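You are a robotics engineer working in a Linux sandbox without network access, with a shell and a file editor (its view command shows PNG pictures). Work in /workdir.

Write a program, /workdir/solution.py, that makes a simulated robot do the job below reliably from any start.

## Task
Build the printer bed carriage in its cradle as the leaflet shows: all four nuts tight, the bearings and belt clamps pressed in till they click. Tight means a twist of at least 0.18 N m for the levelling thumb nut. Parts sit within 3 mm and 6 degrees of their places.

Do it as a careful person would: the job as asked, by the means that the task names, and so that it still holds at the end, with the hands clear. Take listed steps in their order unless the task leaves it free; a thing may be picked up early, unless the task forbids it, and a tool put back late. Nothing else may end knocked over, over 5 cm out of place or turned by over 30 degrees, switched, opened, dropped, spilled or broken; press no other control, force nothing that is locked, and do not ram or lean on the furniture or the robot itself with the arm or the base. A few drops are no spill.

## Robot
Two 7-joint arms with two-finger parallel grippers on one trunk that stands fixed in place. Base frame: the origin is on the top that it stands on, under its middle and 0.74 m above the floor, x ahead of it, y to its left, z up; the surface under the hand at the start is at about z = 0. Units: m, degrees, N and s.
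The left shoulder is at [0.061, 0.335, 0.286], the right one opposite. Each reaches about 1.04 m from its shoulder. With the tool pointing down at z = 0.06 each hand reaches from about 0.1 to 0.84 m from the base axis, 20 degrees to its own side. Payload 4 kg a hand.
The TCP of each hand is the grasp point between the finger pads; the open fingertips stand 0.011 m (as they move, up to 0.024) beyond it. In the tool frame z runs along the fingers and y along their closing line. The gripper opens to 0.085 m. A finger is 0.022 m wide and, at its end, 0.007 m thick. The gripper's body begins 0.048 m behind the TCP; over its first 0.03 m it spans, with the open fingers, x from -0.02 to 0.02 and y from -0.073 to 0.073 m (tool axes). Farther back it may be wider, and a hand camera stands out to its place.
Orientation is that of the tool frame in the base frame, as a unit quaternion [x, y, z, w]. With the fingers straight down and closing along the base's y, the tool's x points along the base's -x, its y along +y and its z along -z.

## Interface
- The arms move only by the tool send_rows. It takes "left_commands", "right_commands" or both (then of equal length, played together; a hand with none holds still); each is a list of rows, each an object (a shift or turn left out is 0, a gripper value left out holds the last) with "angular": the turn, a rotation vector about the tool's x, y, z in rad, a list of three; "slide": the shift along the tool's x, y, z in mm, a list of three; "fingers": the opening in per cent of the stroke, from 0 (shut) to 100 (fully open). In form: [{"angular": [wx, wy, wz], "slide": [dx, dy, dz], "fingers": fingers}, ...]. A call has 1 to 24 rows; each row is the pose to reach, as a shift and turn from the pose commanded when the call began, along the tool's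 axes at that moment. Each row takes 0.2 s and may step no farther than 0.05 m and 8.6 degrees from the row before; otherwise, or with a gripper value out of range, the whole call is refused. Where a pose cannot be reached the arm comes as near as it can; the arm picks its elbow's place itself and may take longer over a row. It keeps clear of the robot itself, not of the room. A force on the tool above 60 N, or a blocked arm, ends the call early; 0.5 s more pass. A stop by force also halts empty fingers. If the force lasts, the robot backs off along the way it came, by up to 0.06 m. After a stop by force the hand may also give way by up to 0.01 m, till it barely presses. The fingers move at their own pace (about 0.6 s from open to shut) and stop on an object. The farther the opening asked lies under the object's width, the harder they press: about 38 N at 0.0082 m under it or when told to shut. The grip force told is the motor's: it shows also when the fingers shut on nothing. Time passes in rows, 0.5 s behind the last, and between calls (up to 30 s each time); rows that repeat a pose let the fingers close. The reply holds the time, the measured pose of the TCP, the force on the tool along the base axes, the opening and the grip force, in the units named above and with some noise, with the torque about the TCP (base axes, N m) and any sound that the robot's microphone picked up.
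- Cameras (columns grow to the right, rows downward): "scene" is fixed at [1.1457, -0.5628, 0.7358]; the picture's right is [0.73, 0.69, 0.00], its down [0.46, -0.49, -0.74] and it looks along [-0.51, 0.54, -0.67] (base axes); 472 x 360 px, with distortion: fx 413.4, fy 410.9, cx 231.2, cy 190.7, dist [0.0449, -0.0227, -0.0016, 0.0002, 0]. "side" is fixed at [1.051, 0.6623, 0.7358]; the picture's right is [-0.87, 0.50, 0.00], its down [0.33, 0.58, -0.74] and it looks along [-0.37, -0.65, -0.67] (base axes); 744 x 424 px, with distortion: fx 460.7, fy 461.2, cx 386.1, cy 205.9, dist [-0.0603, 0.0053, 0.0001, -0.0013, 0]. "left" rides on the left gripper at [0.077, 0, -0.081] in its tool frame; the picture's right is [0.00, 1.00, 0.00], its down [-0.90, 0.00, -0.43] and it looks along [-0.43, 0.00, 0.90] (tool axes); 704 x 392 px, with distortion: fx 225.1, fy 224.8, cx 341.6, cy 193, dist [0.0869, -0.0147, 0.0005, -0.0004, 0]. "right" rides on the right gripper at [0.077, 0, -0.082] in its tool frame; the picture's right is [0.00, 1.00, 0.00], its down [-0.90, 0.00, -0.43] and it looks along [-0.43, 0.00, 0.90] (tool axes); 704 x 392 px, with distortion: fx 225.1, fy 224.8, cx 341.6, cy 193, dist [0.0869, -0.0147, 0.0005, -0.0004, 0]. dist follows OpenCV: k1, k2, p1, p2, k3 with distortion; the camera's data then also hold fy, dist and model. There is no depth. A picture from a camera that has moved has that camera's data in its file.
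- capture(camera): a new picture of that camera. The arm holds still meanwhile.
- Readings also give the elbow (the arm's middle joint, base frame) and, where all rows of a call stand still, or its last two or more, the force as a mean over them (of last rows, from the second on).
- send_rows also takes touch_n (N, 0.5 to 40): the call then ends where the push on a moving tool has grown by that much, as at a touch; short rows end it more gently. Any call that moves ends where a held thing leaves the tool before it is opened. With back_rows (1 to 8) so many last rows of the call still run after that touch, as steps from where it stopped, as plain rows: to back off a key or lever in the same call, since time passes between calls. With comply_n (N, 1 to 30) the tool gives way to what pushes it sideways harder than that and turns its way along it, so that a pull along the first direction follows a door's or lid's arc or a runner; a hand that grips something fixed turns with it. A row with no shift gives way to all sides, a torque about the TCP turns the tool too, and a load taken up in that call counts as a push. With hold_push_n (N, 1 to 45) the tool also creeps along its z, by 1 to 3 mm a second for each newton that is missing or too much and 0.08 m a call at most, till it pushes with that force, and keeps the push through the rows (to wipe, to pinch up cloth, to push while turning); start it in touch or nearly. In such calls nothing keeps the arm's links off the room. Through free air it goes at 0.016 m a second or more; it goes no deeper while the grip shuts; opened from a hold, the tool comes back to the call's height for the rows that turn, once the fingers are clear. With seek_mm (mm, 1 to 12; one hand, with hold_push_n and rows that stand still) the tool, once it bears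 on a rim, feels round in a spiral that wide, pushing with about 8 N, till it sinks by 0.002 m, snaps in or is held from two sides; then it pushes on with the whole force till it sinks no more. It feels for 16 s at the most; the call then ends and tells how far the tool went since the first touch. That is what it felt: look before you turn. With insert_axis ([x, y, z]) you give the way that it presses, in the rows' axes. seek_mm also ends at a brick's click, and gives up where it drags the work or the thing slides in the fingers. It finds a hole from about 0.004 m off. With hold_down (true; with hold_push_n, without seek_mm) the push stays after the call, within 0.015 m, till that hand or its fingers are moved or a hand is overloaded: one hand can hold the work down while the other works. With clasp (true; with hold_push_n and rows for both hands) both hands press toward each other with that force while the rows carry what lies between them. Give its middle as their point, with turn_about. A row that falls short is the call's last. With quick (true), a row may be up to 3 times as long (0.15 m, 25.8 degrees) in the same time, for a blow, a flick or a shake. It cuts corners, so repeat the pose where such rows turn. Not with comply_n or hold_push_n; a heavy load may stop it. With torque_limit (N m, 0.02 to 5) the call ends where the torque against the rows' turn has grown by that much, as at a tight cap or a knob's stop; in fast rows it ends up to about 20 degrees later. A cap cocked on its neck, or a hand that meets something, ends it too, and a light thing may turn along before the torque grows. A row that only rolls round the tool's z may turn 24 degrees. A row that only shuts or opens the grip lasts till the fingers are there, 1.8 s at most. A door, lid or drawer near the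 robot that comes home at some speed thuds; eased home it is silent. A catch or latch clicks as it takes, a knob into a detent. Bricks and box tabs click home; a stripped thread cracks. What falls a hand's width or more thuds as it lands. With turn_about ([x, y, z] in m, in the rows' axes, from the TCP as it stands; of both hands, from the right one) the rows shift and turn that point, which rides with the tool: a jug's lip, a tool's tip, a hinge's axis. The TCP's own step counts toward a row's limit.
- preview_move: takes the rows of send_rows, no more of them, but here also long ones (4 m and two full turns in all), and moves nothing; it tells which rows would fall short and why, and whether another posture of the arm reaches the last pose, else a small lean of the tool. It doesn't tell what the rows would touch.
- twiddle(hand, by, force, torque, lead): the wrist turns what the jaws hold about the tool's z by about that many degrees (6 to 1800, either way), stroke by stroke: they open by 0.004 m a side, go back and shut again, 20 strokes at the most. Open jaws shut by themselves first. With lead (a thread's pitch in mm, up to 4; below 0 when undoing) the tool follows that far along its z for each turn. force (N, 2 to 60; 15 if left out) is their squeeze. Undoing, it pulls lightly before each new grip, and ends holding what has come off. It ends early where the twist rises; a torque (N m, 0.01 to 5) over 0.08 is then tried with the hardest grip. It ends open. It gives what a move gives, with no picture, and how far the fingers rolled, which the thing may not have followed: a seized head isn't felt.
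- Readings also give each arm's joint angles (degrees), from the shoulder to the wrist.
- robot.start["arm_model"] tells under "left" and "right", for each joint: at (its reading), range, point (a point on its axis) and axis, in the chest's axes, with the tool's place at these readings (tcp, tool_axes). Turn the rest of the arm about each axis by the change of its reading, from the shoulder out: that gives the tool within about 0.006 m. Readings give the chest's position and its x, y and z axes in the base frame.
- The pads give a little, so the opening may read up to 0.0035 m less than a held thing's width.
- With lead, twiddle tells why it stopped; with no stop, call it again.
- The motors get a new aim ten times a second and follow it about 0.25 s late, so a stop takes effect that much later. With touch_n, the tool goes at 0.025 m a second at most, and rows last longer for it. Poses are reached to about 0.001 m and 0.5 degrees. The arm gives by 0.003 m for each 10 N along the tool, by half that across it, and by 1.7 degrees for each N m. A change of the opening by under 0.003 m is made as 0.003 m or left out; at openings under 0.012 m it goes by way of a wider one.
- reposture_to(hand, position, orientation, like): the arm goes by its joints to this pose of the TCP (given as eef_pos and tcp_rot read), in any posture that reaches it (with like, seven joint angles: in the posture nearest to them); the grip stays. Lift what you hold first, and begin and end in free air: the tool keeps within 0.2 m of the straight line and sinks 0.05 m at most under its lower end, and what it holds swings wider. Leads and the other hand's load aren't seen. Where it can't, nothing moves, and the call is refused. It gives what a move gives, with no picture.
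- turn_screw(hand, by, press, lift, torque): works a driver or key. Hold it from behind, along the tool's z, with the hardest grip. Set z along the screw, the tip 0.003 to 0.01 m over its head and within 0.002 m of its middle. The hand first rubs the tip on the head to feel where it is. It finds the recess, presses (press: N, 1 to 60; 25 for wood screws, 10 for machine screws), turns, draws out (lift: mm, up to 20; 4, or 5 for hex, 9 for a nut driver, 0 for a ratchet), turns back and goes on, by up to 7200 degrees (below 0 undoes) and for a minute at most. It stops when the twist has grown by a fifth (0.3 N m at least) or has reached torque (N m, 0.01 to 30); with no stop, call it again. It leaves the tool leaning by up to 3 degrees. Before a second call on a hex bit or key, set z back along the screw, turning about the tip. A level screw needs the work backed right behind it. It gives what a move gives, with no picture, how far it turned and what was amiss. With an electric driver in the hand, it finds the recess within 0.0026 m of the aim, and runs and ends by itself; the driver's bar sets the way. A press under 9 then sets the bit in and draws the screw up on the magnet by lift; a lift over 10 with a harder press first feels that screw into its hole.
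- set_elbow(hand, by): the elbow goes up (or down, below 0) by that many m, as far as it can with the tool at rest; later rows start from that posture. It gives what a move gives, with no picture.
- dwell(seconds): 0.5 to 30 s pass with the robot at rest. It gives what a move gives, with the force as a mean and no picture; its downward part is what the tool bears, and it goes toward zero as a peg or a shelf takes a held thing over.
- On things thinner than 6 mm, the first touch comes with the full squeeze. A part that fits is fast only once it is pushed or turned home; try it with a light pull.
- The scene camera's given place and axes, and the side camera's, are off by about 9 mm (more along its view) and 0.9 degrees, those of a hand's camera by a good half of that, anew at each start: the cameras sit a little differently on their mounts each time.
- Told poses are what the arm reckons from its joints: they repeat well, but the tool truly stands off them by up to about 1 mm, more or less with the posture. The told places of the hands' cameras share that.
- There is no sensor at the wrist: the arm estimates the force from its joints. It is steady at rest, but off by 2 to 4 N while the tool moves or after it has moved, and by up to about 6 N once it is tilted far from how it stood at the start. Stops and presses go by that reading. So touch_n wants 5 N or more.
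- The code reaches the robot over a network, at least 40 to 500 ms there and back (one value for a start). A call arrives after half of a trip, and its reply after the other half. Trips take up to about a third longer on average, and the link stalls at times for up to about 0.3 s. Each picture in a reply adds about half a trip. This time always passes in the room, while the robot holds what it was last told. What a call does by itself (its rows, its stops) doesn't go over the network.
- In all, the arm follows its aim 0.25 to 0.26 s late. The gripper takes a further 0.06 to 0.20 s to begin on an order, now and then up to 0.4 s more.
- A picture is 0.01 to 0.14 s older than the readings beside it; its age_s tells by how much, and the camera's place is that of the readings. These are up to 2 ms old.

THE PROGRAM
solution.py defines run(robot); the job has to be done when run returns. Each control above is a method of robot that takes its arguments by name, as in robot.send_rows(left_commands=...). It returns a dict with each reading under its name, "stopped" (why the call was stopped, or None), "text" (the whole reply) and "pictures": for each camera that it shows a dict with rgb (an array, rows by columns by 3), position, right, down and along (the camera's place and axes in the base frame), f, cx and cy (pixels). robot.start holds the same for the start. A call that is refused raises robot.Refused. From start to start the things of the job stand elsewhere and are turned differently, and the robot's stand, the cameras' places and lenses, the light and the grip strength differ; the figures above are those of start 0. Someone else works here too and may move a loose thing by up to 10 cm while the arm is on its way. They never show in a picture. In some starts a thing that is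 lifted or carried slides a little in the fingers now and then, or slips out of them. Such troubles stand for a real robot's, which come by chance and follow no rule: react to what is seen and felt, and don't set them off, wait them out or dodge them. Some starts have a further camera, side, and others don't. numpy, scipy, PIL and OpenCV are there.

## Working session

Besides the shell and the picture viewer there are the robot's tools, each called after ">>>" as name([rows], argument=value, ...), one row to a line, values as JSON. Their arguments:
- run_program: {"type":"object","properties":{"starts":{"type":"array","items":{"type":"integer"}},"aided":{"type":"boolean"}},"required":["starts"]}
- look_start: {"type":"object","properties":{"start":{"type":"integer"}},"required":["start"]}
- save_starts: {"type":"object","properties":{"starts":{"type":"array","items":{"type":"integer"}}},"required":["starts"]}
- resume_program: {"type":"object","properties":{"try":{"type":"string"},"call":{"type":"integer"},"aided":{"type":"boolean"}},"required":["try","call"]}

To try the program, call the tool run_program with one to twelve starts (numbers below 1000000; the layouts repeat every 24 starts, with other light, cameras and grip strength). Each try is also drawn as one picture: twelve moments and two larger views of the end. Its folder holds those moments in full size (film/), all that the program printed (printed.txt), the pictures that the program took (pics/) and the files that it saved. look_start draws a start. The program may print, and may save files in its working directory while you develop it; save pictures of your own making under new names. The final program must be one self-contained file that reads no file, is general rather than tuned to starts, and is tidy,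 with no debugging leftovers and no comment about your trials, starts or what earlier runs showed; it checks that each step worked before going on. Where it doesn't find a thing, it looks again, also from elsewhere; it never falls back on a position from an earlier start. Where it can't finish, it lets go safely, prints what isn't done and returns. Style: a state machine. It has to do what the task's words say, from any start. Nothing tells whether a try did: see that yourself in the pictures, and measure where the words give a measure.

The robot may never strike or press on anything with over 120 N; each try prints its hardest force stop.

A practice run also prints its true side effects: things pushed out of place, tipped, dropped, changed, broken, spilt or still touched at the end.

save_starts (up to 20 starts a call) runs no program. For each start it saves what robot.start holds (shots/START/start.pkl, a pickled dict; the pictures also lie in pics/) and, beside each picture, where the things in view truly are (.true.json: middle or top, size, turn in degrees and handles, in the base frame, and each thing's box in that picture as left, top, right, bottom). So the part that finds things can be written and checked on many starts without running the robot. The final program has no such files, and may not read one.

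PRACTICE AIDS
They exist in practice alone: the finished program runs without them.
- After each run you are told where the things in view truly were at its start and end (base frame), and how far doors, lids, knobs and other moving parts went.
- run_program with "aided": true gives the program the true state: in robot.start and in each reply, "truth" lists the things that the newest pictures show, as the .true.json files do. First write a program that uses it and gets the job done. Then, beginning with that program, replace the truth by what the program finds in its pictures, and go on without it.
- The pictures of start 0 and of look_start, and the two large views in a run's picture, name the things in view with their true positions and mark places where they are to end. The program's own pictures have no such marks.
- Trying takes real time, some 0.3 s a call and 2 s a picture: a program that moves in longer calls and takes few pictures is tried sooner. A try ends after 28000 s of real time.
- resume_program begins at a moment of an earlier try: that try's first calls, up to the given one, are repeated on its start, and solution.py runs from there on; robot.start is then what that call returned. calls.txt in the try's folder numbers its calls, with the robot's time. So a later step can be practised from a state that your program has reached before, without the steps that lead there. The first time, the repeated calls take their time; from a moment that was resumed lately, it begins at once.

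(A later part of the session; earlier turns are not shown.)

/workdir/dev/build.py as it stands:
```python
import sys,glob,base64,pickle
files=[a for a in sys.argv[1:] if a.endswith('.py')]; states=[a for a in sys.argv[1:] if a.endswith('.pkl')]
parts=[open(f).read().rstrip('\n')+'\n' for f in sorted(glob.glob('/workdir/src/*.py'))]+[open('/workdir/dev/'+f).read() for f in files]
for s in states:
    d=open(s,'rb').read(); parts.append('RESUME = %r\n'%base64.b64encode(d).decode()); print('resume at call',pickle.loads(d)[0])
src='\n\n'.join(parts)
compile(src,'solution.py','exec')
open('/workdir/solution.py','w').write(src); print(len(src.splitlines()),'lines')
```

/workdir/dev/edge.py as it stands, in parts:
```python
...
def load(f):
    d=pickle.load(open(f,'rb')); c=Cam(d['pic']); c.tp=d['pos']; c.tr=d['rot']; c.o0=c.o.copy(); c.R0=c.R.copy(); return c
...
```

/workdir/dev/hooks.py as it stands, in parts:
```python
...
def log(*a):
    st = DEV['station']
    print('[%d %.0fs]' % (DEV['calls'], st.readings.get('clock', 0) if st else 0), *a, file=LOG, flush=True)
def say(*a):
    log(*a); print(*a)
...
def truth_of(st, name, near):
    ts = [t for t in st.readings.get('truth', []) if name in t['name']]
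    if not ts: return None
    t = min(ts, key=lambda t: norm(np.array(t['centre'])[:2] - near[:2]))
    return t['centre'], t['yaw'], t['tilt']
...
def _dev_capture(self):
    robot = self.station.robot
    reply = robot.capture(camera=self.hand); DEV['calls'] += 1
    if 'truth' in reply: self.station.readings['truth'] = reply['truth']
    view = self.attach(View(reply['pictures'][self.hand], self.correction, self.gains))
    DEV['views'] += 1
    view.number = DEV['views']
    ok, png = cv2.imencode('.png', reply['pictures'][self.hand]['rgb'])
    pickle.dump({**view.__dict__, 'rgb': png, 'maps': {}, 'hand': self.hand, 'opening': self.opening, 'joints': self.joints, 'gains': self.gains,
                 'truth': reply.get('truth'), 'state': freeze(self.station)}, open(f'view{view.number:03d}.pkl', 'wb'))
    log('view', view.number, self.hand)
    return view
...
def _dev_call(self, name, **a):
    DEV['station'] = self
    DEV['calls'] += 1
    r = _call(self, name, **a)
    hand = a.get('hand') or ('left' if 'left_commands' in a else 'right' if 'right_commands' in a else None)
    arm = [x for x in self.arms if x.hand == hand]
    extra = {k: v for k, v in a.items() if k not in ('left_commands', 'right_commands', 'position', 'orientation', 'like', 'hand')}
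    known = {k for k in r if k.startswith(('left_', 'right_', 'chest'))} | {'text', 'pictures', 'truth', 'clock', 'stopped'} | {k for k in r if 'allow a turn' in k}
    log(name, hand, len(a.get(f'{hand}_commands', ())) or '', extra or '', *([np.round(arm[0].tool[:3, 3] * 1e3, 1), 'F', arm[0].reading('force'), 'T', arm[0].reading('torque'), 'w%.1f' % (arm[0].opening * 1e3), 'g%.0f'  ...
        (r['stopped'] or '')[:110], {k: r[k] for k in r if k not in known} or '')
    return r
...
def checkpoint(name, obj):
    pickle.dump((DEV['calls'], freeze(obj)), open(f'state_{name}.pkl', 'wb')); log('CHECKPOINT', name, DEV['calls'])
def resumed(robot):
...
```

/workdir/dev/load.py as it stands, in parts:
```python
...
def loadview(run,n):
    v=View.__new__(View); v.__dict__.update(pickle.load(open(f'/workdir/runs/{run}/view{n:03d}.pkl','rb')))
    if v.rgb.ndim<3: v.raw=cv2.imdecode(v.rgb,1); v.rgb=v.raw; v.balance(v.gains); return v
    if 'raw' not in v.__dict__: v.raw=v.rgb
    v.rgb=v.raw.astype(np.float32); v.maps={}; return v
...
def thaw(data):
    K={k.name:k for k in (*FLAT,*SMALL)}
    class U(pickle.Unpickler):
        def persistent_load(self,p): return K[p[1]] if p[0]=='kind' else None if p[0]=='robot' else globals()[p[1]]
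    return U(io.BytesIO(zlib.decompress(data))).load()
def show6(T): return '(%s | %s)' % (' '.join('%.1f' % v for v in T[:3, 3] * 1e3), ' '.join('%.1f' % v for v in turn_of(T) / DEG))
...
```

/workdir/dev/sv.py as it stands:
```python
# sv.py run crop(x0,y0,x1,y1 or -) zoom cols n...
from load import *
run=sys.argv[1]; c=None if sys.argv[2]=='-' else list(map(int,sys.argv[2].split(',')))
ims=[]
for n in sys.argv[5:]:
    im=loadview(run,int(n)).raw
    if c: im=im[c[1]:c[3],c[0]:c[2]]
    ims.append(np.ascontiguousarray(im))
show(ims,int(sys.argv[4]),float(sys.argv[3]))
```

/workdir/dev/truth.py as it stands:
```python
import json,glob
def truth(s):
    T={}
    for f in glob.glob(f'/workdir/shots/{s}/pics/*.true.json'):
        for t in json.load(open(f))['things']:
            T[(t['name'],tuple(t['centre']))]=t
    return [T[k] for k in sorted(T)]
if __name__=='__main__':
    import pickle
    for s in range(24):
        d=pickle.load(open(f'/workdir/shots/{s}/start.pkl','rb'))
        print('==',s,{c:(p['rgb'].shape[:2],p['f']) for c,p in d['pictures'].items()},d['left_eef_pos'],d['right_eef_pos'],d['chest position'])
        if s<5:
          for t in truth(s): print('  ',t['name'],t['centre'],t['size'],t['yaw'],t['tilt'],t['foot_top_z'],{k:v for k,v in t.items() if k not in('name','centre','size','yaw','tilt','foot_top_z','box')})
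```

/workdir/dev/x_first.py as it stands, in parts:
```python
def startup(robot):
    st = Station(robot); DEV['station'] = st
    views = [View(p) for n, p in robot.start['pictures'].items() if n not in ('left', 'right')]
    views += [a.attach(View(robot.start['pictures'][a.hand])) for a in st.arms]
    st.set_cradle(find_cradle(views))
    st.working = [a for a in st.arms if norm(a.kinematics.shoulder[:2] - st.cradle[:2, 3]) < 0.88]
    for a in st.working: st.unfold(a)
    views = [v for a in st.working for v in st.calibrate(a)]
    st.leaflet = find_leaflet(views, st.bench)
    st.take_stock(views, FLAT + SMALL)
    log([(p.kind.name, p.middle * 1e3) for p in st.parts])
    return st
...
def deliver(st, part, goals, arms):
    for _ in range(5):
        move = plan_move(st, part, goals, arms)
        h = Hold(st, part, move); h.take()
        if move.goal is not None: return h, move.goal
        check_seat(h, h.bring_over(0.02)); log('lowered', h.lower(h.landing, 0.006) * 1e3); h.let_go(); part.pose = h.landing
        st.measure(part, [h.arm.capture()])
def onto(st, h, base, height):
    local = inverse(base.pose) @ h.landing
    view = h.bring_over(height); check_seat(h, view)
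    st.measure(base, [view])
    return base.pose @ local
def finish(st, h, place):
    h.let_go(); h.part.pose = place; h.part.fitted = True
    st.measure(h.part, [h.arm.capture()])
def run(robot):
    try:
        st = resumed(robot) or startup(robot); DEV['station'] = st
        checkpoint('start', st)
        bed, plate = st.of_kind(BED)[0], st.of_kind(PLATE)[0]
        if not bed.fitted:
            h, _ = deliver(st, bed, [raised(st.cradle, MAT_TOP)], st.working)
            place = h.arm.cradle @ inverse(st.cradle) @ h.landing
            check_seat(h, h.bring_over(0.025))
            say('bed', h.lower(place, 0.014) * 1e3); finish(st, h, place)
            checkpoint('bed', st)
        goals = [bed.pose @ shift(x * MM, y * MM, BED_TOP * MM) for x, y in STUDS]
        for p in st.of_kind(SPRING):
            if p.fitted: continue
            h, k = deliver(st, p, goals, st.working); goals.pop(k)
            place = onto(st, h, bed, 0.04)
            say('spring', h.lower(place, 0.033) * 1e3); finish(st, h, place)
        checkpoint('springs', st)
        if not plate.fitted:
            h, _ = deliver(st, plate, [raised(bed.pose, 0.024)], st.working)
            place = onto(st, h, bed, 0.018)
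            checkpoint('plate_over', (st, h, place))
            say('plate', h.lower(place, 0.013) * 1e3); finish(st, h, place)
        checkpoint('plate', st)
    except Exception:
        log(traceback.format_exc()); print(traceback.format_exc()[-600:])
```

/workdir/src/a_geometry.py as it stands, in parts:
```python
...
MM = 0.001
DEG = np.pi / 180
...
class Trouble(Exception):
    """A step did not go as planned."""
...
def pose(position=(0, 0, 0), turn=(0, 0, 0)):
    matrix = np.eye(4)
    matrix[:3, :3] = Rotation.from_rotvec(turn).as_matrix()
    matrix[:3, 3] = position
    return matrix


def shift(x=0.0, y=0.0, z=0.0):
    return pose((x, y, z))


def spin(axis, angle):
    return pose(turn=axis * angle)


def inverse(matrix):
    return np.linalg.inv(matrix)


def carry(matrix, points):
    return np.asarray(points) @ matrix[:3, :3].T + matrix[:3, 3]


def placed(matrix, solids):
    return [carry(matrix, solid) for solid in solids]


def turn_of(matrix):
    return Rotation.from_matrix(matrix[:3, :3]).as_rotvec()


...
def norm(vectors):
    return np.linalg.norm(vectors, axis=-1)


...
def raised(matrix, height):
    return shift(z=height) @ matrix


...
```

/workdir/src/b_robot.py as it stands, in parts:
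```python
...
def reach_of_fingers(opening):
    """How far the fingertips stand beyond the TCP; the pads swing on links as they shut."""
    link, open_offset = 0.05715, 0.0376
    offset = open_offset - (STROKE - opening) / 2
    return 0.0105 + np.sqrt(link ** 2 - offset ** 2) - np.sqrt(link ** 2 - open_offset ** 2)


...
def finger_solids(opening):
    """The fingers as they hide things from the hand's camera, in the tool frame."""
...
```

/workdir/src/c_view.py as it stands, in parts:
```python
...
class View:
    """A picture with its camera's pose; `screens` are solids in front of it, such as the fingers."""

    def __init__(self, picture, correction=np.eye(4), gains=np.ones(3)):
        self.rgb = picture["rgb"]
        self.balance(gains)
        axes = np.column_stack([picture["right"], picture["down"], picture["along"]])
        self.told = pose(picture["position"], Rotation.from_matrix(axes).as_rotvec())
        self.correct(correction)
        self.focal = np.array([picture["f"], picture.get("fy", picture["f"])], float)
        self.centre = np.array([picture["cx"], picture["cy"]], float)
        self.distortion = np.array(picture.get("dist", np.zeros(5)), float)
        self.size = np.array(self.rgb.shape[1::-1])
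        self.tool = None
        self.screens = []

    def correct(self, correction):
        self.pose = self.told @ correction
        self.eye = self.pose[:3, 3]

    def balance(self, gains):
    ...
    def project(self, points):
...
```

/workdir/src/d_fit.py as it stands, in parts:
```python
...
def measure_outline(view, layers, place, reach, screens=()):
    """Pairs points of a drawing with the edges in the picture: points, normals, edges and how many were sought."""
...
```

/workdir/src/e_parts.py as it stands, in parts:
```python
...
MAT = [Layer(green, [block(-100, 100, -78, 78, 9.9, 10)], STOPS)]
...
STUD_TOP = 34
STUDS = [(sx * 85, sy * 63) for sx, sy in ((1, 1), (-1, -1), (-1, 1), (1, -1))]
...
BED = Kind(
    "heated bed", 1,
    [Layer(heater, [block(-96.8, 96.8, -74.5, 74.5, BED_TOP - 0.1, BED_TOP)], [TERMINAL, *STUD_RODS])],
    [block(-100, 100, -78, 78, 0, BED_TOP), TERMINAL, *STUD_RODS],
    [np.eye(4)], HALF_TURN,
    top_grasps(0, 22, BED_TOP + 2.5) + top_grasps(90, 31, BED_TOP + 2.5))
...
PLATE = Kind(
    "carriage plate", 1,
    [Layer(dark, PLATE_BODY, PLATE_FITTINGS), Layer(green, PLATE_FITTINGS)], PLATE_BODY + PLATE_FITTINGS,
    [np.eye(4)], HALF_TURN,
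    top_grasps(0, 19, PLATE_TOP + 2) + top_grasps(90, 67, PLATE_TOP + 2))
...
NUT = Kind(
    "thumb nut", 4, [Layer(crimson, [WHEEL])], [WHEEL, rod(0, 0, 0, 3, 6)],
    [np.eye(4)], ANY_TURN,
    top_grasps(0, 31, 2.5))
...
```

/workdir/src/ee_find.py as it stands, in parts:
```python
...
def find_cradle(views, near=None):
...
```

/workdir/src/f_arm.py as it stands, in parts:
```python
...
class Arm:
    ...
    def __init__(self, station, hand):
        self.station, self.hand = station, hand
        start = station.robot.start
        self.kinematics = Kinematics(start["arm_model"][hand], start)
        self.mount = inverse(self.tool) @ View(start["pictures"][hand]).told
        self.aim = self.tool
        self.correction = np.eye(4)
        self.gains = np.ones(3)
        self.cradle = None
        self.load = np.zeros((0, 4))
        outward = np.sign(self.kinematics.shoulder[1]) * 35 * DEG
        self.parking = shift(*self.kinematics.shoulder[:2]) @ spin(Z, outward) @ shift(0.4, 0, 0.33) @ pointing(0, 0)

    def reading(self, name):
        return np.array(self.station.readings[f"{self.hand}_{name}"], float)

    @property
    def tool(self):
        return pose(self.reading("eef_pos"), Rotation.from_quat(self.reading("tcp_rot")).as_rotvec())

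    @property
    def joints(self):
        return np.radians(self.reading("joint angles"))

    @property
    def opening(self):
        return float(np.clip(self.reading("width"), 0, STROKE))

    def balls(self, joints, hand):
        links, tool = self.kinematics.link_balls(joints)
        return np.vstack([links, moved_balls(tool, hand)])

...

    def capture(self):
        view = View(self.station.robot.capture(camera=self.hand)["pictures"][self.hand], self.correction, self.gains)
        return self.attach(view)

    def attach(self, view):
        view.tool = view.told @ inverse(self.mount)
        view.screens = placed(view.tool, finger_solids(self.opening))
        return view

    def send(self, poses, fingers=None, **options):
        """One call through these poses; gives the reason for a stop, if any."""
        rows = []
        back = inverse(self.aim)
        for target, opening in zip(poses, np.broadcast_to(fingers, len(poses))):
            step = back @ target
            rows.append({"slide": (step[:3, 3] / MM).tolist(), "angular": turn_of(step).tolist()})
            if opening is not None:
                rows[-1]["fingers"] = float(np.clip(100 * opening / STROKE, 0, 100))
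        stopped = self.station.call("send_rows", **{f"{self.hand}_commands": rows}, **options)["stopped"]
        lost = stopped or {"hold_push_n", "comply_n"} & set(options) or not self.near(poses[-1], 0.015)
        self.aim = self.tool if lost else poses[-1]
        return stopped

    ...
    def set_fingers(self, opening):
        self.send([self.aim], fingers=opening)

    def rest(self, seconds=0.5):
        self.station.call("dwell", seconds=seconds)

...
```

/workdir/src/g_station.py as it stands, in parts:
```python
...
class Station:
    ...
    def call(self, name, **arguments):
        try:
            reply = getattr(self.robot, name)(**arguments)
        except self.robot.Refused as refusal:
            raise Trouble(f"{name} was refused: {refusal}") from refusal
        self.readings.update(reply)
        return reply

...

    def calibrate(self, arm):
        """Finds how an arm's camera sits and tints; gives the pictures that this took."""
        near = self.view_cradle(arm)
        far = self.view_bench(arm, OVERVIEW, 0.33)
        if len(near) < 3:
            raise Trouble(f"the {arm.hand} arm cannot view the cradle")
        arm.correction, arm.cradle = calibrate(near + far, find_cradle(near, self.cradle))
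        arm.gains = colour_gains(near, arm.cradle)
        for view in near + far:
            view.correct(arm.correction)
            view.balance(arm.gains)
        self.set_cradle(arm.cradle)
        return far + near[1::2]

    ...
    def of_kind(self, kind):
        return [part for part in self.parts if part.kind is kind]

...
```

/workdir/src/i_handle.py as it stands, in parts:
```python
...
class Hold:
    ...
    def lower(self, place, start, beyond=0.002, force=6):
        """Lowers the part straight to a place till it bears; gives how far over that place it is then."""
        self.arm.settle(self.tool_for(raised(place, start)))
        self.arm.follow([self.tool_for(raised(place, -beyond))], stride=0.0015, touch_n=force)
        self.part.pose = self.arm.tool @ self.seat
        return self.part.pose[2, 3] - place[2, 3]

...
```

```bash
cd /workdir/dev; cat > t_cal.py <<'EOF'
from load import *
def calib(views,cradle,zfree,tilt=0):
    def unpack(v): return pose(v[:3]*MM,v[3:6]*DEG), cradle@pose((*v[6:8]*MM,v[10]*MM*zfree),np.array([v[11]*tilt,v[12]*tilt,v[8]])*DEG)
    def misses(v):
        c,p=unpack(v)
        for w in views: w.correct(c)
        return np.concatenate([((w.project(carry(p,pts))-e)*n).sum(1)+v[9] for w,(pts,n,e,_) in zip(views,pairs)]+[0.05*v])
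    v=np.zeros(13)
    for reach in (16,10,5,3,2):
        pairs=[measure_outline(w,MAT,unpack(v)[1],reach) for w in views]
        v=least_squares(misses,v,loss='soft_l1',f_scale=.3).x; m=misses(v)
    return unpack(v),v,np.median(np.abs(m))
if __name__=='__main__':
  for ns in (range(1,8),range(8,15)):
    for mode in ('cam','tool','mixed'):
      for zf,tl in ((0,0),(1,0),(1,1)):
        vs=[loadview('009_start0',n) for n in ns]
        for v in vs:
            st=thaw(v.state); a=[a for a in st.arms if a.hand==v.hand][0]
            if mode=='tool': v.told=a.tool@a.mount
            if mode=='mixed':
                t=v.told@inverse(a.mount); t[:3,3]=a.tool[:3,3]; v.told=t@a.mount
            v.correct(np.eye(4))
        (c,C),val,res=calib(vs,shift(.69,.069)@spin(Z,90*DEG),zf,tl)
        M=a.mount@c; cam=View.__new__(View); cam.__dict__.update(vs[0].__dict__); cam.told=M; cam.correct(np.eye(4))
        print(v.hand,mode,zf,tl,show6(M),show6(C),'bias %.2f res %.3f'%(val[9],res),'tip',cam.project(np.array([0.011,0,reach_of_fingers(.03)])))
EOF
python3 t_cal.py
```

```text
left cam 0 0 (74.1 -3.5 -77.6 | -20.4 -20.2 87.7) (688.7 68.6 0.0 | 0.0 0.0 89.9) bias -0.17 res 0.134 tip [346.986 216.67 ]
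left cam 1 0 (74.3 -3.4 -74.4 | -20.4 -20.3 87.8) (689.0 68.5 -3.1 | 0.0 0.0 89.8) bias -0.18 res 0.127 tip [347.22  220.106]
left cam 1 1 (74.3 -3.5 -74.6 | -20.4 -20.3 87.8) (689.0 68.6 -2.8 | -0.1 0.1 89.8) bias -0.20 res 0.136 tip [347.259 219.858]
left tool 0 0 (73.1 -3.3 -78.2 | -20.5 -20.1 87.7) (690.0 69.5 0.0 | 0.0 0.0 90.0) bias -0.06 res 0.122 tip [346.031 214.465]
left tool 1 0 (73.3 -3.3 -74.3 | -20.6 -20.1 87.9) (690.3 69.4 -3.7 | 0.0 0.0 89.8) bias -0.07 res 0.112 tip [346.311 218.469]
left tool 1 1 (73.3 -3.3 -75.0 | -20.6 -20.1 87.8) (690.2 69.4 -3.0 | -0.1 0.1 89.8) bias -0.10 res 0.113 tip [346.313 217.763]
left mixed 0 0 (72.8 -2.7 -78.3 | -20.3 -20.1 87.7) (689.7 69.4 0.0 | 0.0 0.0 90.0) bias -0.09 res 0.146 tip [345.507 214.196]
left mixed 1 0 (73.0 -2.7 -74.3 | -20.4 -20.2 87.9) (690.1 69.3 -3.9 | 0.0 0.0 89.8) bias -0.10 res 0.135 tip [345.756 218.407]
left mixed 1 1 (72.9 -2.7 -75.0 | -20.4 -20.2 87.8) (690.0 69.3 -3.2 | -0.1 0.0 89.8) bias -0.13 res 0.134 tip [345.763 217.635]
right cam 0 0 (77.7 1.0 -80.4 | -19.9 -19.5 88.2) (690.0 68.8 0.0 | 0.0 0.0 90.0) bias 0.02 res 0.145 tip [338.664 222.536]
right cam 1 0 (77.6 1.0 -81.1 | -19.9 -19.5 88.3) (690.0 68.7 0.6 | 0.0 0.0 89.9) bias 0.00 res 0.142 tip [338.701 221.893]
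right cam 1 1 (77.6 1.1 -80.9 | -19.9 -19.5 88.3) (690.0 68.7 0.5 | 0.1 0.0 89.9) bias -0.00 res 0.134 tip [338.64  222.043]
right tool 0 0 (78.1 1.4 -80.4 | -20.0 -19.6 88.2) (689.6 69.7 0.0 | 0.0 0.0 90.0) bias 0.13 res 0.165 tip [337.872 222.98 ]
right tool 1 0 (78.1 1.4 -80.7 | -20.0 -19.5 88.2) (689.5 69.7 0.2 | 0.0 0.0 90.0) bias 0.12 res 0.167 tip [337.885 222.717]
right tool 1 1 (78.1 1.4 -80.4 | -20.0 -19.6 88.2) (689.6 69.7 -0.0 | 0.1 0.1 90.0) bias 0.16 res 0.153 tip [337.826 222.996]
right mixed 0 0 (77.6 1.5 -80.6 | -19.8 -19.5 88.2) (689.5 69.5 0.0 | 0.0 0.0 90.0) bias 0.06 res 0.160 tip [337.847 222.884]
right mixed 1 0 (77.7 1.5 -80.0 | -19.8 -19.5 88.2) (689.6 69.5 -0.6 | 0.0 0.0 90.0) bias 0.07 res 0.155 tip [337.809 223.53 ]
right mixed 1 1 (77.8 1.5 -79.7 | -19.8 -19.5 88.2) (689.7 69.5 -0.9 | 0.1 0.1 90.0) bias 0.10 res 0.149 tip [337.772 223.811]
```

```bash
cd /workdir
python3 - <<'EOF'
p='/workdir/src/f_arm.py'; s=open(p).read()
a=s.index('    def capture(self)'); b=s.index('    def send(self')
s=s[:a]+'''    def capture(self):
        """A picture whose pose is reckoned from the tool's, so that both are off in the same way."""
        self.rest()
        return self.view_of(self.station.robot.capture(camera=self.hand)["pictures"][self.hand])

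    def view_of(self, picture):
        view = View(picture, self.gains)
        view.tool = self.tool
        view.mount(self.mount)
        view.screens = placed(view.tool, finger_solids(self.opening))
        return view

'''+s[b:]
s=s.replace('''View(start["pictures"][hand]).told''','''View(start["pictures"][hand]).pose''')
s=s.replace('''        self.correction = np.eye(4)
''','')
open(p,'w').write(s)
p='/workdir/src/c_view.py'; s=open(p).read()
s=s.replace("def __init__(self, picture, correction=np.eye(4), gains=np.ones(3)):","def __init__(self, picture, gains=np.ones(3)):")
s=s.replace('''        self.told = pose(picture["position"], Rotation.from_matrix(axes).as_rotvec())
        self.correct(correction)
''','''        self.pose = pose(picture["position"], Rotation.from_matrix(axes).as_rotvec())
''')
s=s.replace('''    def correct(self, correction):
        self.pose = self.told @ correction
        self.eye = self.pose[:3, 3]
''','''    @property
    def eye(self):
        return self.pose[:3, 3]

    def mount(self, mount):
        """Sets where the camera sits on the tool."""
        self.pose = self.tool @ mount
''')
open(p,'w').write(s)
p='/workdir/src/d_fit.py'; s=open(p).read()
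a=s.index('def calibrate(')
s=s[:a]+'''def calibrate(views, mount, cradle):
    """Finds how a hand's camera sits on the tool from views of the cradle's mat; gives that and the cradle."""
    def unpack(values):
        return (mount @ pose(values[:3] * MM, values[3:6] * DEG),
                cradle @ pose((*values[6:8] * MM, 0), Z * values[8] * DEG))

    def misses(values):
        camera, place = unpack(values)
        for view in views:
            view.mount(camera)
        return np.concatenate([((view.project(carry(place, points)) - edges) * normals).sum(1) + values[9]
                               for view, (points, normals, edges, _) in zip(views, pairs)] + [0.05 * values])

    values = np.zeros(10)
    for reach in (16, 10, 5, 3, 2):
        pairs = [measure_outline(view, MAT, unpack(values)[1], reach) for view in views]
        values = least_squares(misses, values, loss="soft_l1", f_scale=0.3).x
        support = (np.abs(misses(values)) < 0.8).sum() / (sum(pair[3] for pair in pairs) + 10)
    if support < 0.6:
        raise Trouble("the cradle's mat does not show clearly")
    return unpack(values)
'''
open(p,'w').write(s)
p='/workdir/src/g_station.py'; s=open(p).read()
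s=s.replace("arm.correction, arm.cradle = calibrate(near + far, find_cradle(near, self.cradle))","arm.mount, arm.cradle = calibrate(near + far, arm.mount, find_cradle(near, self.cradle))")
s=s.replace("view.correct(arm.correction)","view.mount(arm.mount)")
open(p,'w').write(s)
p='/workdir/dev/hooks.py'; s=open(p).read()
s=s.replace("    reply = robot.capture(camera=self.hand)","    self.rest()\n    reply = robot.capture(camera=self.hand)")
s=s.replace("self.attach(View(reply['pictures'][self.hand], self.correction, self.gains))","self.view_of(reply['pictures'][self.hand])")
s=s.replace("    log(name, hand, len(","    if name == 'dwell' and a['seconds'] == 0.5: return r\n    log(name, hand, len(")
open(p,'w').write(s)
p='/workdir/dev/x_first.py'; s=open(p).read()
s=s.replace("a.attach(View(robot.start['pictures'][a.hand]))","a.view_of(robot.start['pictures'][a.hand])")
s=s.replace('''def finish(st, h, place):
''','''def finish(st, h, place):
    if h.part.pose[2, 3] - place[2, 3] > 0.004:
        checkpoint('stuck', (st, h, place)); raise Trouble('stuck')
''')
open(p,'w').write(s)
EOF
python3 dev/build.py hooks.py x_first.py
```

```text
1450 lines
```

>>> run_program(starts=[0], aided=true)

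```text
start 0: the program ran to its end; ended at 366 s after 219 calls; force stops 0; side effects: none; picture: runs/012_start0/film.png
truly, at the start (base frame, m): heated bed middle [0.745, -0.249, 0.017], turned 92.0 degrees; levelling spring middle [0.621, -0.111, 0.01], turned -41.0 degrees; levelling spring middle [0.575, 0.116, 0.01], turned -86.0 degrees; levelling spring middle [0.595, -0.251, 0.01], turned 16.0 degrees; levelling spring middle [0.542, -0.29, 0.01], turned -25.0 degrees; carriage plate middle [0.687, 0.358, 0.009], turned 1.0 degrees; levelling thumb nut middle [0.493, 0.234, 0.007], turned 101.0 degrees; levelling thumb nut middle [0.474, 0.076, 0.007], turned 55.0 degrees; levelling thumb nut middle [0.498, 0.39, 0.007], turned -35.0 degrees; levelling thumb nut middle [0.517, 0.164, 0.007], turned 167.0 degrees; linear bearing middle [0.472, -0.034, 0.008], turned 153.0 degrees; belt clamp middle [0.839, 0.19, 0.008], turned 72.0 degrees; linear bearing middle [0.491, -0.374, 0.008], turned 101.0 degrees; belt clamp middle [0.565, -0.025, 0.008], turned -10.0 degrees; leaflet middle [0.288, 0.066, 0.133], turned 91.0 degrees; bearing rest middle [0.505, -0.145, 0.006], turned 90.0 degrees
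truly, at the end (base frame, m): heated bed middle [0.69, 0.07, 0.027], turned 90.0 degrees; levelling spring middle [0.628, -0.016, 0.023], turned 49.0 degrees; levelling spring middle [0.627, 0.153, 0.023], turned 170.0 degrees; levelling spring middle [0.753, 0.156, 0.023], turned 1.0 degrees; levelling spring middle [0.755, -0.015, 0.023], turned -69.0 degrees; carriage plate middle [0.691, 0.07, 0.042], turned -90.0 degrees; levelling thumb nut middle [0.493, 0.234, 0.007], turned 101.0 degrees; levelling thumb nut middle [0.474, 0.076, 0.007], turned 55.0 degrees; levelling thumb nut middle [0.498, 0.39, 0.007], turned -35.0 degrees; levelling thumb nut middle [0.517, 0.164, 0.007], turned 167.0 degrees; linear bearing middle [0.472, -0.034, 0.008], turned 153.0 degrees; belt clamp middle [0.839, 0.19, 0.008], turned 72.0 degrees; linear bearing middle [0.491, -0.374, 0.008], turned 101.0 degrees; belt clamp middle [0.565, -0.025, 0.008], turned -10.0 degrees; bearing rest middle [0.505, -0.145, 0.006], turned 90.0 degrees; leaflet middle [0.288, 0.066, 0.133], turned 91.0 degrees
bed 0.037400794839957674
spring -1.0019664156179497
spring -1.095852576594945
spring -1.0136488813589675
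spring -0.8973379698462223
plate -0.4132174238965988
```

```bash
cd /workdir && grep 'measure\|seat\|CHECK\|touch_n' runs/012_start0/log.txt | cut -c1-200; cd dev; python3 sv.py 012_start0 - 1 2 33 34 35 38
```

```text
[55 104s] CHECKPOINT start 55
[59 115s] measure heated bed sup 0.93 n 234 moved (0.1 -1.1 -0.0 | -0.0 0.0 -0.0) mid [ 744.33 -249.14   17.  ] yaw 91.6 truth ([0.745, -0.249, 0.017], 92.0, 0)
[65 122s] send_rows right 7 {'touch_n': 6} [ 741.5 -249.1   31.7] F [0.  0.  2.2] T [0.09 0.08 0.11] w39.6 g0  
[72 132s] seat heated bed sup 0.93 n 239 slip (-0.0 -0.0 -0.0 | -0.0 0.0 -0.1) seen-seat (0.0 0.0 -0.0 | 0.0 0.0 0.0)
[78 140s] send_rows right 11 {'touch_n': 6} [686.7  69.5  41.9] F [-0.5  0.1  1.8] T [0.26 0.41 0.13] w31.9 g38 stopped in row 11 (right hand): the force on the tool changed by as much as was asked; t
[82 144s] measure heated bed sup 0.86 n 136 moved (0.4 -0.1 -0.0 | 0.0 -0.0 0.3) mid [689.85  69.46  27.  ] yaw 90.3 truth ([0.69, 0.07, 0.027], 90.0, 0)
[82 144s] CHECKPOINT bed 82
[86 149s] measure levelling spring sup 0.86 n 25 moved (0.0 0.8 -0.0 | -0.0 0.0 0.0) mid [ 620.67 -111.57   10.  ] yaw 0.3 truth ([0.621, -0.111, 0.01], -41.0, 0)
[92 156s] send_rows right 6 {'touch_n': 6} [ 620.3 -111.9   31.6] F [0.2 0.6 0.2] T [0.09 0.1  0.22] w19.7 g0  
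[99 166s] seat levelling spring sup 0.85 n 11 slip (0.2 -0.0 0.4 | -0.0 -1.6 0.0) seen-seat (0.5 -0.1 1.1 | 0.1 -3.9 -0.0)
[99 166s] measure heated bed sup 0.87 n 136 moved (-0.5 0.4 0.0 | -0.0 -0.0 0.0) mid [689.31  69.91  27.  ] yaw 90.3 truth ([0.69, 0.07, 0.027], 90.0, 0)
[105 176s] send_rows right 24 {'touch_n': 6} [627.1 -16.   44.7] F [ 1.7 -0.7  3.1] T [0.07 0.27 0.34] w12.0 g38  
[109 180s] measure levelling spring sup 0.92 n 24 moved (0.2 -0.3 -0.0 | -0.0 0.0 -0.0) mid [626.96 -15.8   24.  ] yaw 90.3 truth ([0.627, -0.015, 0.023], 49.0, 0)
[116 198s] measure levelling spring sup 0.93 n 27 moved (0.2 -0.2 -0.0 | 0.0 0.0 -0.0) mid [573.79 116.25  10.  ] yaw 0.1 truth ([0.575, 0.116, 0.01], -86.0, 0)
[118 202s] send_rows left 7 {'touch_n': 6} [573.4 116.4  32. ] F [-0.8 -0.2  2.4] T [ 0.   -0.2   0.03] w19.9 g0  
[126 212s] seat levelling spring sup 1.00 n 13 slip (0.4 0.1 0.4 | -0.4 -0.5 -0.0) seen-seat (1.0 -0.2 2.1 | 0.3 -6.5 0.0)
[126 212s] measure heated bed sup 0.88 n 142 moved (-0.1 -0.7 0.0 | 0.0 -0.0 -0.0) mid [689.16  69.22  27.  ] yaw 90.3 truth ([0.69, 0.07, 0.027], 90.0, 0)
[132 223s] send_rows left 24 {'touch_n': 6} [626.6 153.8  44.7] F [-1.6  0.9  5.2] T [-0.21 -0.1   0.1 ] w12.0 g38  
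[136 226s] measure levelling spring sup 0.71 n 15 moved (0.1 0.0 -0.0 | 0.0 0.0 -0.0) mid [626.39 153.47  24.  ] yaw -104.7 truth ([0.627, 0.153, 0.023], 170.0, 0)
[143 243s] measure levelling spring sup 1.00 n 25 moved (0.3 -0.2 -0.0 | -0.0 0.0 0.0) mid [ 541.51 -290.05   10.  ] yaw -0.1 truth ([0.542, -0.29, 0.01], -25.0, 0)
[145 246s] send_rows right 6 {'touch_n': 6} [ 540.9 -293.1   33.5] F [ 1.7 -0.7 -0.2] T [0.06 0.16 0.28] w20.4 g0  
[152 256s] seat levelling spring sup 1.00 n 12 slip (-0.1 0.1 0.0 | -0.2 -0.8 -0.0) seen-seat (0.4 -0.1 0.7 | 0.2 -2.1 0.0)
[152 256s] measure heated bed sup 0.99 n 146 moved (0.8 -0.6 -0.0 | -0.0 -0.0 0.1) mid [689.97  68.62  27.  ] yaw 90.4 truth ([0.69, 0.07, 0.027], 90.0, 0)
[158 266s] send_rows right 24 {'touch_n': 6} [751.4 -17.1  46.5] F [0.3 0.7 1.6] T [-0.01  0.1   0.29] w11.5 g38  
[162 271s] measure levelling spring sup 0.74 n 17 moved (-0.9 -0.4 -0.0 | 0.0 0.0 -0.0) mid [753.42 -16.02  24.  ] yaw -44.5 truth ([0.755, -0.015, 0.023], -69.0, 0)
[171 297s] measure levelling spring sup 0.87 n 20 moved (-0.8 0.4 -0.0 | 0.0 0.0 0.0) mid [ 594.1  -250.99   10.  ] yaw 0.3 truth ([0.595, -0.251, 0.01], 16.0, 0)
[177 304s] send_rows left 6 {'touch_n': 6} [ 591.9 -247.    33.5] F [-0.2  0.4  3.4] T [0.07 0.02 0.11] w20.4 g0  
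[184 314s] seat levelling spring sup 0.57 n 8 slip (0.2 0.1 0.2 | -0.2 -0.9 -0.1) seen-seat (1.0 0.0 1.2 | 0.1 -3.3 0.0)
[184 314s] measure heated bed sup 1.00 n 142 moved (0.1 1.0 0.0 | 0.0 0.0 0.0) mid [690.09  69.6   27.  ] yaw 90.5 truth ([0.69, 0.07, 0.027], 90.0, 0)
[190 324s] send_rows left 24 {'touch_n': 6} [751.6 160.1  46.8] F [-0.6 -0.1  5. ] T [0.12 0.1  0.1 ] w12.0 g38  
[194 328s] measure levelling spring sup 0.52 n 12 moved (0.1 -0.2 -0.0 | 0.0 -0.0 -0.0) mid [752.51 155.59  24.  ] yaw -14.6 truth ([0.753, 0.156, 0.023], 1.0, 0)
[194 328s] CHECKPOINT springs 194
[200 342s] measure carriage plate sup 0.71 n 509 moved (0.4 -0.2 0.0 | 0.0 0.0 0.0) mid [686.77 357.31   9.  ] yaw 0.5 truth ([0.687, 0.358, 0.009], 1.0, 0)
[206 349s] send_rows left 6 {'touch_n': 6} [686.8 357.1  24.5] F [ 0.1 -1.1 -1. ] T [0.09 0.01 0.04] w75.6 g0  
[213 358s] seat carriage plate sup 0.84 n 725 slip (-0.0 0.0 0.1 | 0.0 0.1 -0.0) seen-seat (0.0 0.0 0.0 | 0.0 0.0 -0.0)
[213 358s] measure heated bed sup 0.89 n 137 moved (0.3 -0.3 -0.0 | -0.0 0.0 0.0) mid [690.43  69.3   27.  ] yaw 90.5 truth ([0.69, 0.07, 0.027], 90.0, 0)
[213 358s] CHECKPOINT plate_over 213
[215 362s] send_rows left 10 {'touch_n': 6} [690.5  69.3  57.6] F [-0.2  0.1  0.8] T [-0.11  0.15 -0.07] w67.2 g38  
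[219 366s] measure carriage plate sup 0.83 n 596 moved (0.7 -0.0 -0.0 | 0.0 -0.0 0.0) mid [691.09  69.27  43.  ] yaw -89.5 truth ([0.691, 0.07, 0.042], -90.0, 0)
[219 366s] CHECKPOINT plate 219
```

View /workdir/v/a.png

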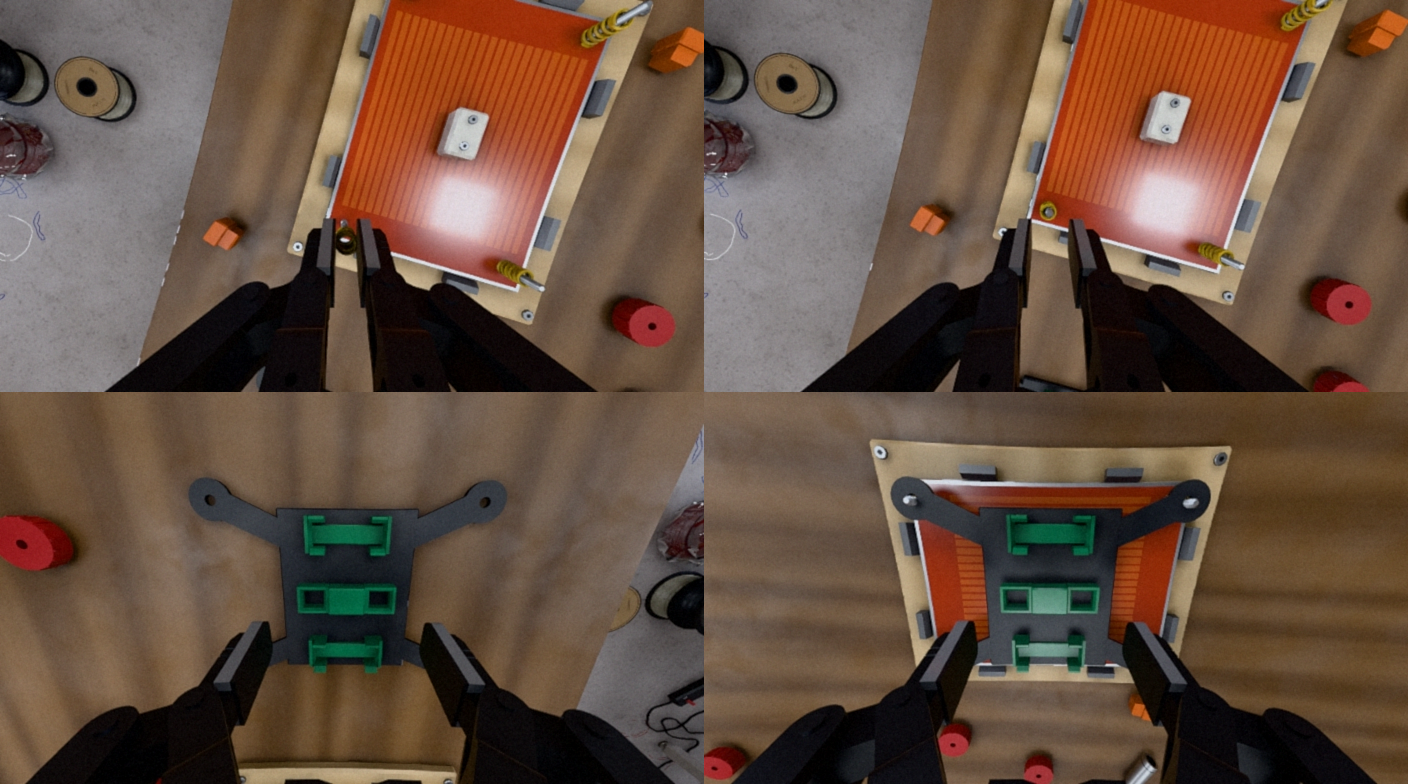

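```bash
cd /workdir
python3 - <<'EOF'
s=open('/workdir/dev/x_first.py').read()
open('/workdir/dev/x_base.py','w').write(s[:s.index('def run(robot)')]+'''def run(robot):
    try: experiment(robot)
    except Exception:
        log(traceback.format_exc()); print(traceback.format_exc()[-600:])
''')
EOF
cat > dev/x_nut.py <<'EOF'
def experiment(robot):
    st = resumed(robot)
    bed, plate = st.of_kind(BED)[0], st.of_kind(PLATE)[0]
    plate.pose = raised(plate.pose, -0.001)
    goals = [bed.pose @ shift(x * MM, y * MM, STUD_TOP * MM) for x, y in STUDS]
    g = min(goals, key=lambda g: g[0, 3] - g[1, 3])
    arm = st.arms[0]
    p = min(st.of_kind(NUT), key=lambda p: norm(p.middle - g[:3, 3]))
    NUT.grasps[:] = [q for q in NUT.grasps if q.cost < 1e-6]
    h, _ = deliver(st, p, [g], [arm])
    place = onto(st, h, plate, 0.015)
    checkpoint('nut_over', (st, h, place))
    say('nut', h.lower(place, 0.004, beyond=0.008) * 1e3)
    checkpoint('nut_on', (st, h, place))
    arm.capture()
    for k in range(12):
        r = st.call('twiddle', hand='left', by=360, force=15, torque=0.2, lead=0.8)
        log('truth', truth_of(st, 'nut', place[:3, 3]))
        if k == 0: log(r['text'])
        if k % 3 == 0: arm.capture(); log('truth', truth_of(st, 'nut', place[:3, 3]), truth_of(st, 'plate', place[:3, 3]))
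        if r['stopped']: break
    log(r['text']); arm.capture(); log('truth', truth_of(st, 'nut', place[:3, 3]), truth_of(st, 'plate', place[:3, 3]))
EOF
python3 dev/build.py hooks.py x_base.py x_nut.py runs/012_start0/state_plate.pkl
```

```text
resume at call 219
1455 lines
```

>>> resume_program(try="012_start0", call=219, aided=true)

```text
start 0: the program ran to its end; ended at 618 s after 42 calls; force stops 0; side effects: none; picture: runs/013_start0/film.png
truly, at the start (base frame, m): heated bed middle [0.745, -0.249, 0.017], turned 92.0 degrees; levelling spring middle [0.621, -0.111, 0.01], turned -41.0 degrees; levelling spring middle [0.575, 0.116, 0.01], turned -86.0 degrees; levelling spring middle [0.595, -0.251, 0.01], turned 16.0 degrees; levelling spring middle [0.542, -0.29, 0.01], turned -25.0 degrees; carriage plate middle [0.687, 0.358, 0.009], turned 1.0 degrees; levelling thumb nut middle [0.493, 0.234, 0.007], turned 101.0 degrees; levelling thumb nut middle [0.474, 0.076, 0.007], turned 55.0 degrees; levelling thumb nut middle [0.498, 0.39, 0.007], turned -35.0 degrees; levelling thumb nut middle [0.517, 0.164, 0.007], turned 167.0 degrees; linear bearing middle [0.472, -0.034, 0.008], turned 153.0 degrees; belt clamp middle [0.839, 0.19, 0.008], turned 72.0 degrees; linear bearing middle [0.491, -0.374, 0.008], turned 101.0 degrees; belt clamp middle [0.565, -0.025, 0.008], turned -10.0 degrees; leaflet middle [0.288, 0.066, 0.133], turned 91.0 degrees; bearing rest middle [0.505, -0.145, 0.006], turned 90.0 degrees
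truly, at the end (base frame, m): heated bed middle [0.69, 0.07, 0.027], turned 90.0 degrees; levelling spring middle [0.627, -0.014, 0.023], turned 47.0 degrees; levelling spring middle [0.626, 0.156, 0.023], turned 165.0 degrees; levelling spring middle [0.753, 0.156, 0.023], turned 3.0 degrees; levelling spring middle [0.752, -0.015, 0.023], turned -70.0 degrees; carriage plate middle [0.689, 0.071, 0.042], turned -90.0 degrees; levelling thumb nut middle [0.493, 0.234, 0.007], turned 101.0 degrees; levelling thumb nut middle [0.474, 0.076, 0.007], turned 55.0 degrees; levelling thumb nut middle [0.498, 0.39, 0.007], turned -35.0 degrees; levelling thumb nut middle [0.626, 0.155, 0.043], turned 44.0 degrees; linear bearing middle [0.472, -0.034, 0.008], turned 153.0 degrees; belt clamp middle [0.839, 0.19, 0.008], turned 72.0 degrees; linear bearing middle [0.491, -0.374, 0.008], turned 101.0 degrees; belt clamp middle [0.565, -0.025, 0.008], turned -10.0 degrees; bearing rest middle [0.505, -0.145, 0.006], turned 90.0 degrees; leaflet middle [0.288, 0.066, 0.133], turned 91.0 degrees
nut -2.5031419390400265
```

```bash
cd /workdir && grep -v '^right_\|^left_\|^chest\|^clock' runs/013_start0/log.txt | cut -c1-420 | tail -50
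```

```text
[228 377s] send_rows left 2  [517.  163.3  38.3] F [-0.5 -0.7 -0.2] T [0.06 0.   0.06] w38.9 g0  
[229 378s] send_rows left 2  [517.5 163.8  37.9] F [-0.3 -0.5 -0.8] T [-0.05  0.02 -0.04] w38.9 g0  
[230 380s] send_rows left 6 {'touch_n': 6} [517.  163.1  25.9] F [1.4 0.  0. ] T [-0.07  0.22 -0.05] w38.9 g0  
[231 381s] send_rows left 1  [517.1 163.1  26.2] F [1.4 0.  0.3] T [-0.07  0.24 -0.03] w30.5 g38  
[233 382s] view 2 left
[234 383s] send_rows left 4  [517.1 162.8  45.9] F [ 1.  -0.2 -2.8] T [-0.06  0.24 -0.07] w30.5 g38  
[235 388s] send_rows left 24  [626.6 153.4  84.9] F [-2.2  0.2  1.1] T [-0.06 -0.24 -0.01] w30.5 g38  
[236 390s] reposture_to left   [627.  153.4  85.3] F [-1.3  0.6 -2.1] T [-0.12 -0.09 -0.08] w30.5 g38  
[238 391s] view 3 left
[238 391s] seat thumb nut sup 0.93 n 43 slip (0.4 0.0 -0.1 | -0.2 -0.6 0.0) seen-seat (-0.1 0.1 -0.4 | -0.3 -0.4 -0.0)
[238 391s] measure carriage plate sup 0.79 n 609 moved (-0.1 0.1 0.0 | 0.0 0.0 -0.2) mid [690.95  69.36  42.  ] yaw -89.7 truth ([0.691, 0.07, 0.042], -90.0, 0)
[238 391s] CHECKPOINT nut_over 238
[239 393s] send_rows left 2  [626.4 153.8  73.9] F [-0.5 -0.5 -0.4] T [-0.09  0.08  0.01] w30.5 g38  
[240 394s] send_rows left 2  [626.5 154.   74.3] F [ 0.3 -0.7 -0.5] T [-0.02  0.11  0.  ] w30.5 g38  
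[241 394s] send_rows left 2  [626.6 153.9  74.3] F [ 1.2 -0.6 -0.3] T [ 0.04  0.16 -0.07] w30.5 g38  
[242 395s] send_rows left 2  [626.7 153.8  74.3] F [ 0.6 -0.8  0.2] T [ 0.05  0.18 -0.04] w30.5 g37  
[243 396s] send_rows left 2  [627.1 154.3  74.3] F [-0.1 -1.5  0.3] T [ 0.16  0.04 -0.02] w30.5 g38  
[244 399s] send_rows left 9 {'touch_n': 6} [627.1 154.5  67.7] F [ 0.6 -2.8  2.1] T [ 0.31  0.15 -0.03] w30.5 g39 stopped in row 9 (left hand): the force on the tool changed by as much as was asked; the commanded pose now li {'stopped in row 9 (left hand)': "the force on the tool changed by as much as was asked; the commanded pose now lies on the row's line, as far along as the tool got"}
[244 399s] nut -2.5031419390400265
[244 399s] CHECKPOINT nut_on 244
[246 400s] view 4 left
[247 432s] twiddle left  {'by': 360, 'force': 15, 'torque': 0.2, 'lead': 0.8} [626.8 154.9  66.5] F [ 0.8 -0.4  0.5] T [ 0.01  0.11 -0.07] w45.1 g0  {'fingers rolled': 360.0, 'strokes': 4}
[247 432s] truth ([0.627, 0.155, 0.047], 63.0, 0)
[247 432s] clock: 432.2
fingers rolled: 360.0
strokes: 4
[249 433s] view 5 left
[249 433s] truth ([0.627, 0.155, 0.047], 63.0, 0) ([0.689, 0.07, 0.042], -90.0, 0)
[250 466s] twiddle left  {'by': 360, 'force': 15, 'torque': 0.2, 'lead': 0.8} [626.8 155.4  66. ] F [0.  0.1 0.3] T [-0.14  0.11 -0.05] w45.1 g0  {'fingers rolled': 360.0, 'strokes': 4}
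[250 466s] truth ([0.626, 0.156, 0.047], 64.0, 0)
[251 500s] twiddle left  {'by': 360, 'force': 15, 'torque': 0.2, 'lead': 0.8} [626.6 155.2  66.1] F [0.8 0.  1.1] T [-0.06  0.13  0.  ] w45.1 g0  {'fingers rolled': 360.0, 'strokes': 4}
[251 500s] truth ([0.626, 0.155, 0.046], 64.0, 0)
[252 534s] twiddle left  {'by': 360, 'force': 15, 'torque': 0.2, 'lead': 0.8} [626.8 154.9  65. ] F [-0.2 -1.7 -0.3] T [ 0.18 -0.01 -0.1 ] w45.1 g0  {'fingers rolled': 360.0, 'strokes': 4}
[252 534s] truth ([0.627, 0.155, 0.045], 65.0, 0)
[254 535s] view 6 left
[254 535s] truth ([0.627, 0.155, 0.045], 65.0, 0) ([0.689, 0.07, 0.042], -90.0, 0)
[255 569s] twiddle left  {'by': 360, 'force': 15, 'torque': 0.2, 'lead': 0.8} [627.3 155.3  64.5] F [1.2 0.1 0.2] T [-0.17  0.26 -0.02] w45.1 g0  {'fingers rolled': 360.0, 'strokes': 4}
[255 569s] truth ([0.627, 0.156, 0.044], 64.0, 0)
[256 603s] twiddle left  {'by': 360, 'force': 15, 'torque': 0.2, 'lead': 0.8} [626.7 154.8  63.9] F [ 1.6 -0.3 -0.7] T [-0.17  0.4   0.  ] w45.1 g0  {'fingers rolled': 360.0, 'strokes': 4}
[256 603s] truth ([0.627, 0.155, 0.043], 65.0, 0)
[257 616s] twiddle left  {'by': 360, 'force': 15, 'torque': 0.2, 'lead': 0.8} [626.6 154.8  64.2] F [-0.4  0.2  0.1] T [-0.09  0.13 -0.11] w45.1 g0 the twist at the wrist rose to the torque asked for {'fingers rolled': 18.0, 'strokes': 2}
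[257 616s] truth ([0.626, 0.155, 0.043], 44.0, 0)
[259 617s] view 7 left
[259 617s] truth ([0.626, 0.155, 0.043], 44.0, 0) ([0.689, 0.071, 0.042], -90.0, 0)
[259 617s] clock: 615.7
fingers rolled: 18.0
strokes: 2
stopped: the twist at the wrist rose to the torque asked for
[261 618s] view 8 left
[261 618s] truth ([0.626, 0.155, 0.043], 44.0, 0) ([0.689, 0.071, 0.042], -90.0, 0)
```

```bash
cd /workdir && tail -3 runs/013_start0/calls.txt; cat > dev/mkstate.py <<'EOF'
# mkstate.py run view call -> /tmp/state.pkl
import pickle,sys
d=pickle.load(open(f'/workdir/runs/{sys.argv[1]}/view{int(sys.argv[2]):03d}.pkl','rb'))
pickle.dump((int(sys.argv[3]),d['state']),open('/tmp/state.pkl','wb'))
EOF
python3 dev/mkstate.py 013_start0 8 261
cat > dev/x_nut2.py <<'EOF'
def experiment(robot):
    st = resumed(robot)
    arm = st.arms[0]; arm.aim = arm.tool
    T = arm.aim
    arm.set_fingers(0.0)
    for k in range(40):
        T = T @ spin(Z, 3 * DEG)
        arm.send([T, T, T])
        log('ANG', 3 * (k + 1), 'real %.1f' % (turn_of(inverse(T) @ arm.tool)[2] / DEG), 'Tz %.2f' % arm.reading('torque')[2], 'F', arm.reading('force'), 'z %.1f' % (arm.tool[2, 3] * 1e3), st.readings.get('sound'))
        if k % 8 == 7: arm.capture(); log('ANG truth', truth_of(st, 'nut', T[:3, 3]), truth_of(st, 'plate', T[:3, 3]), truth_of(st, 'bed', T[:3, 3]))
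    arm.set_fingers(0.045)
    arm.capture(); log('ANG truth', truth_of(st, 'nut', T[:3, 3]))
EOF
python3 dev/build.py hooks.py x_base.py x_nut2.py /tmp/state.pkl
```

```text
259 616.8 s capture
260 617.9 s dwell
261 617.9 s capture
resume at call 261
1445 lines
```

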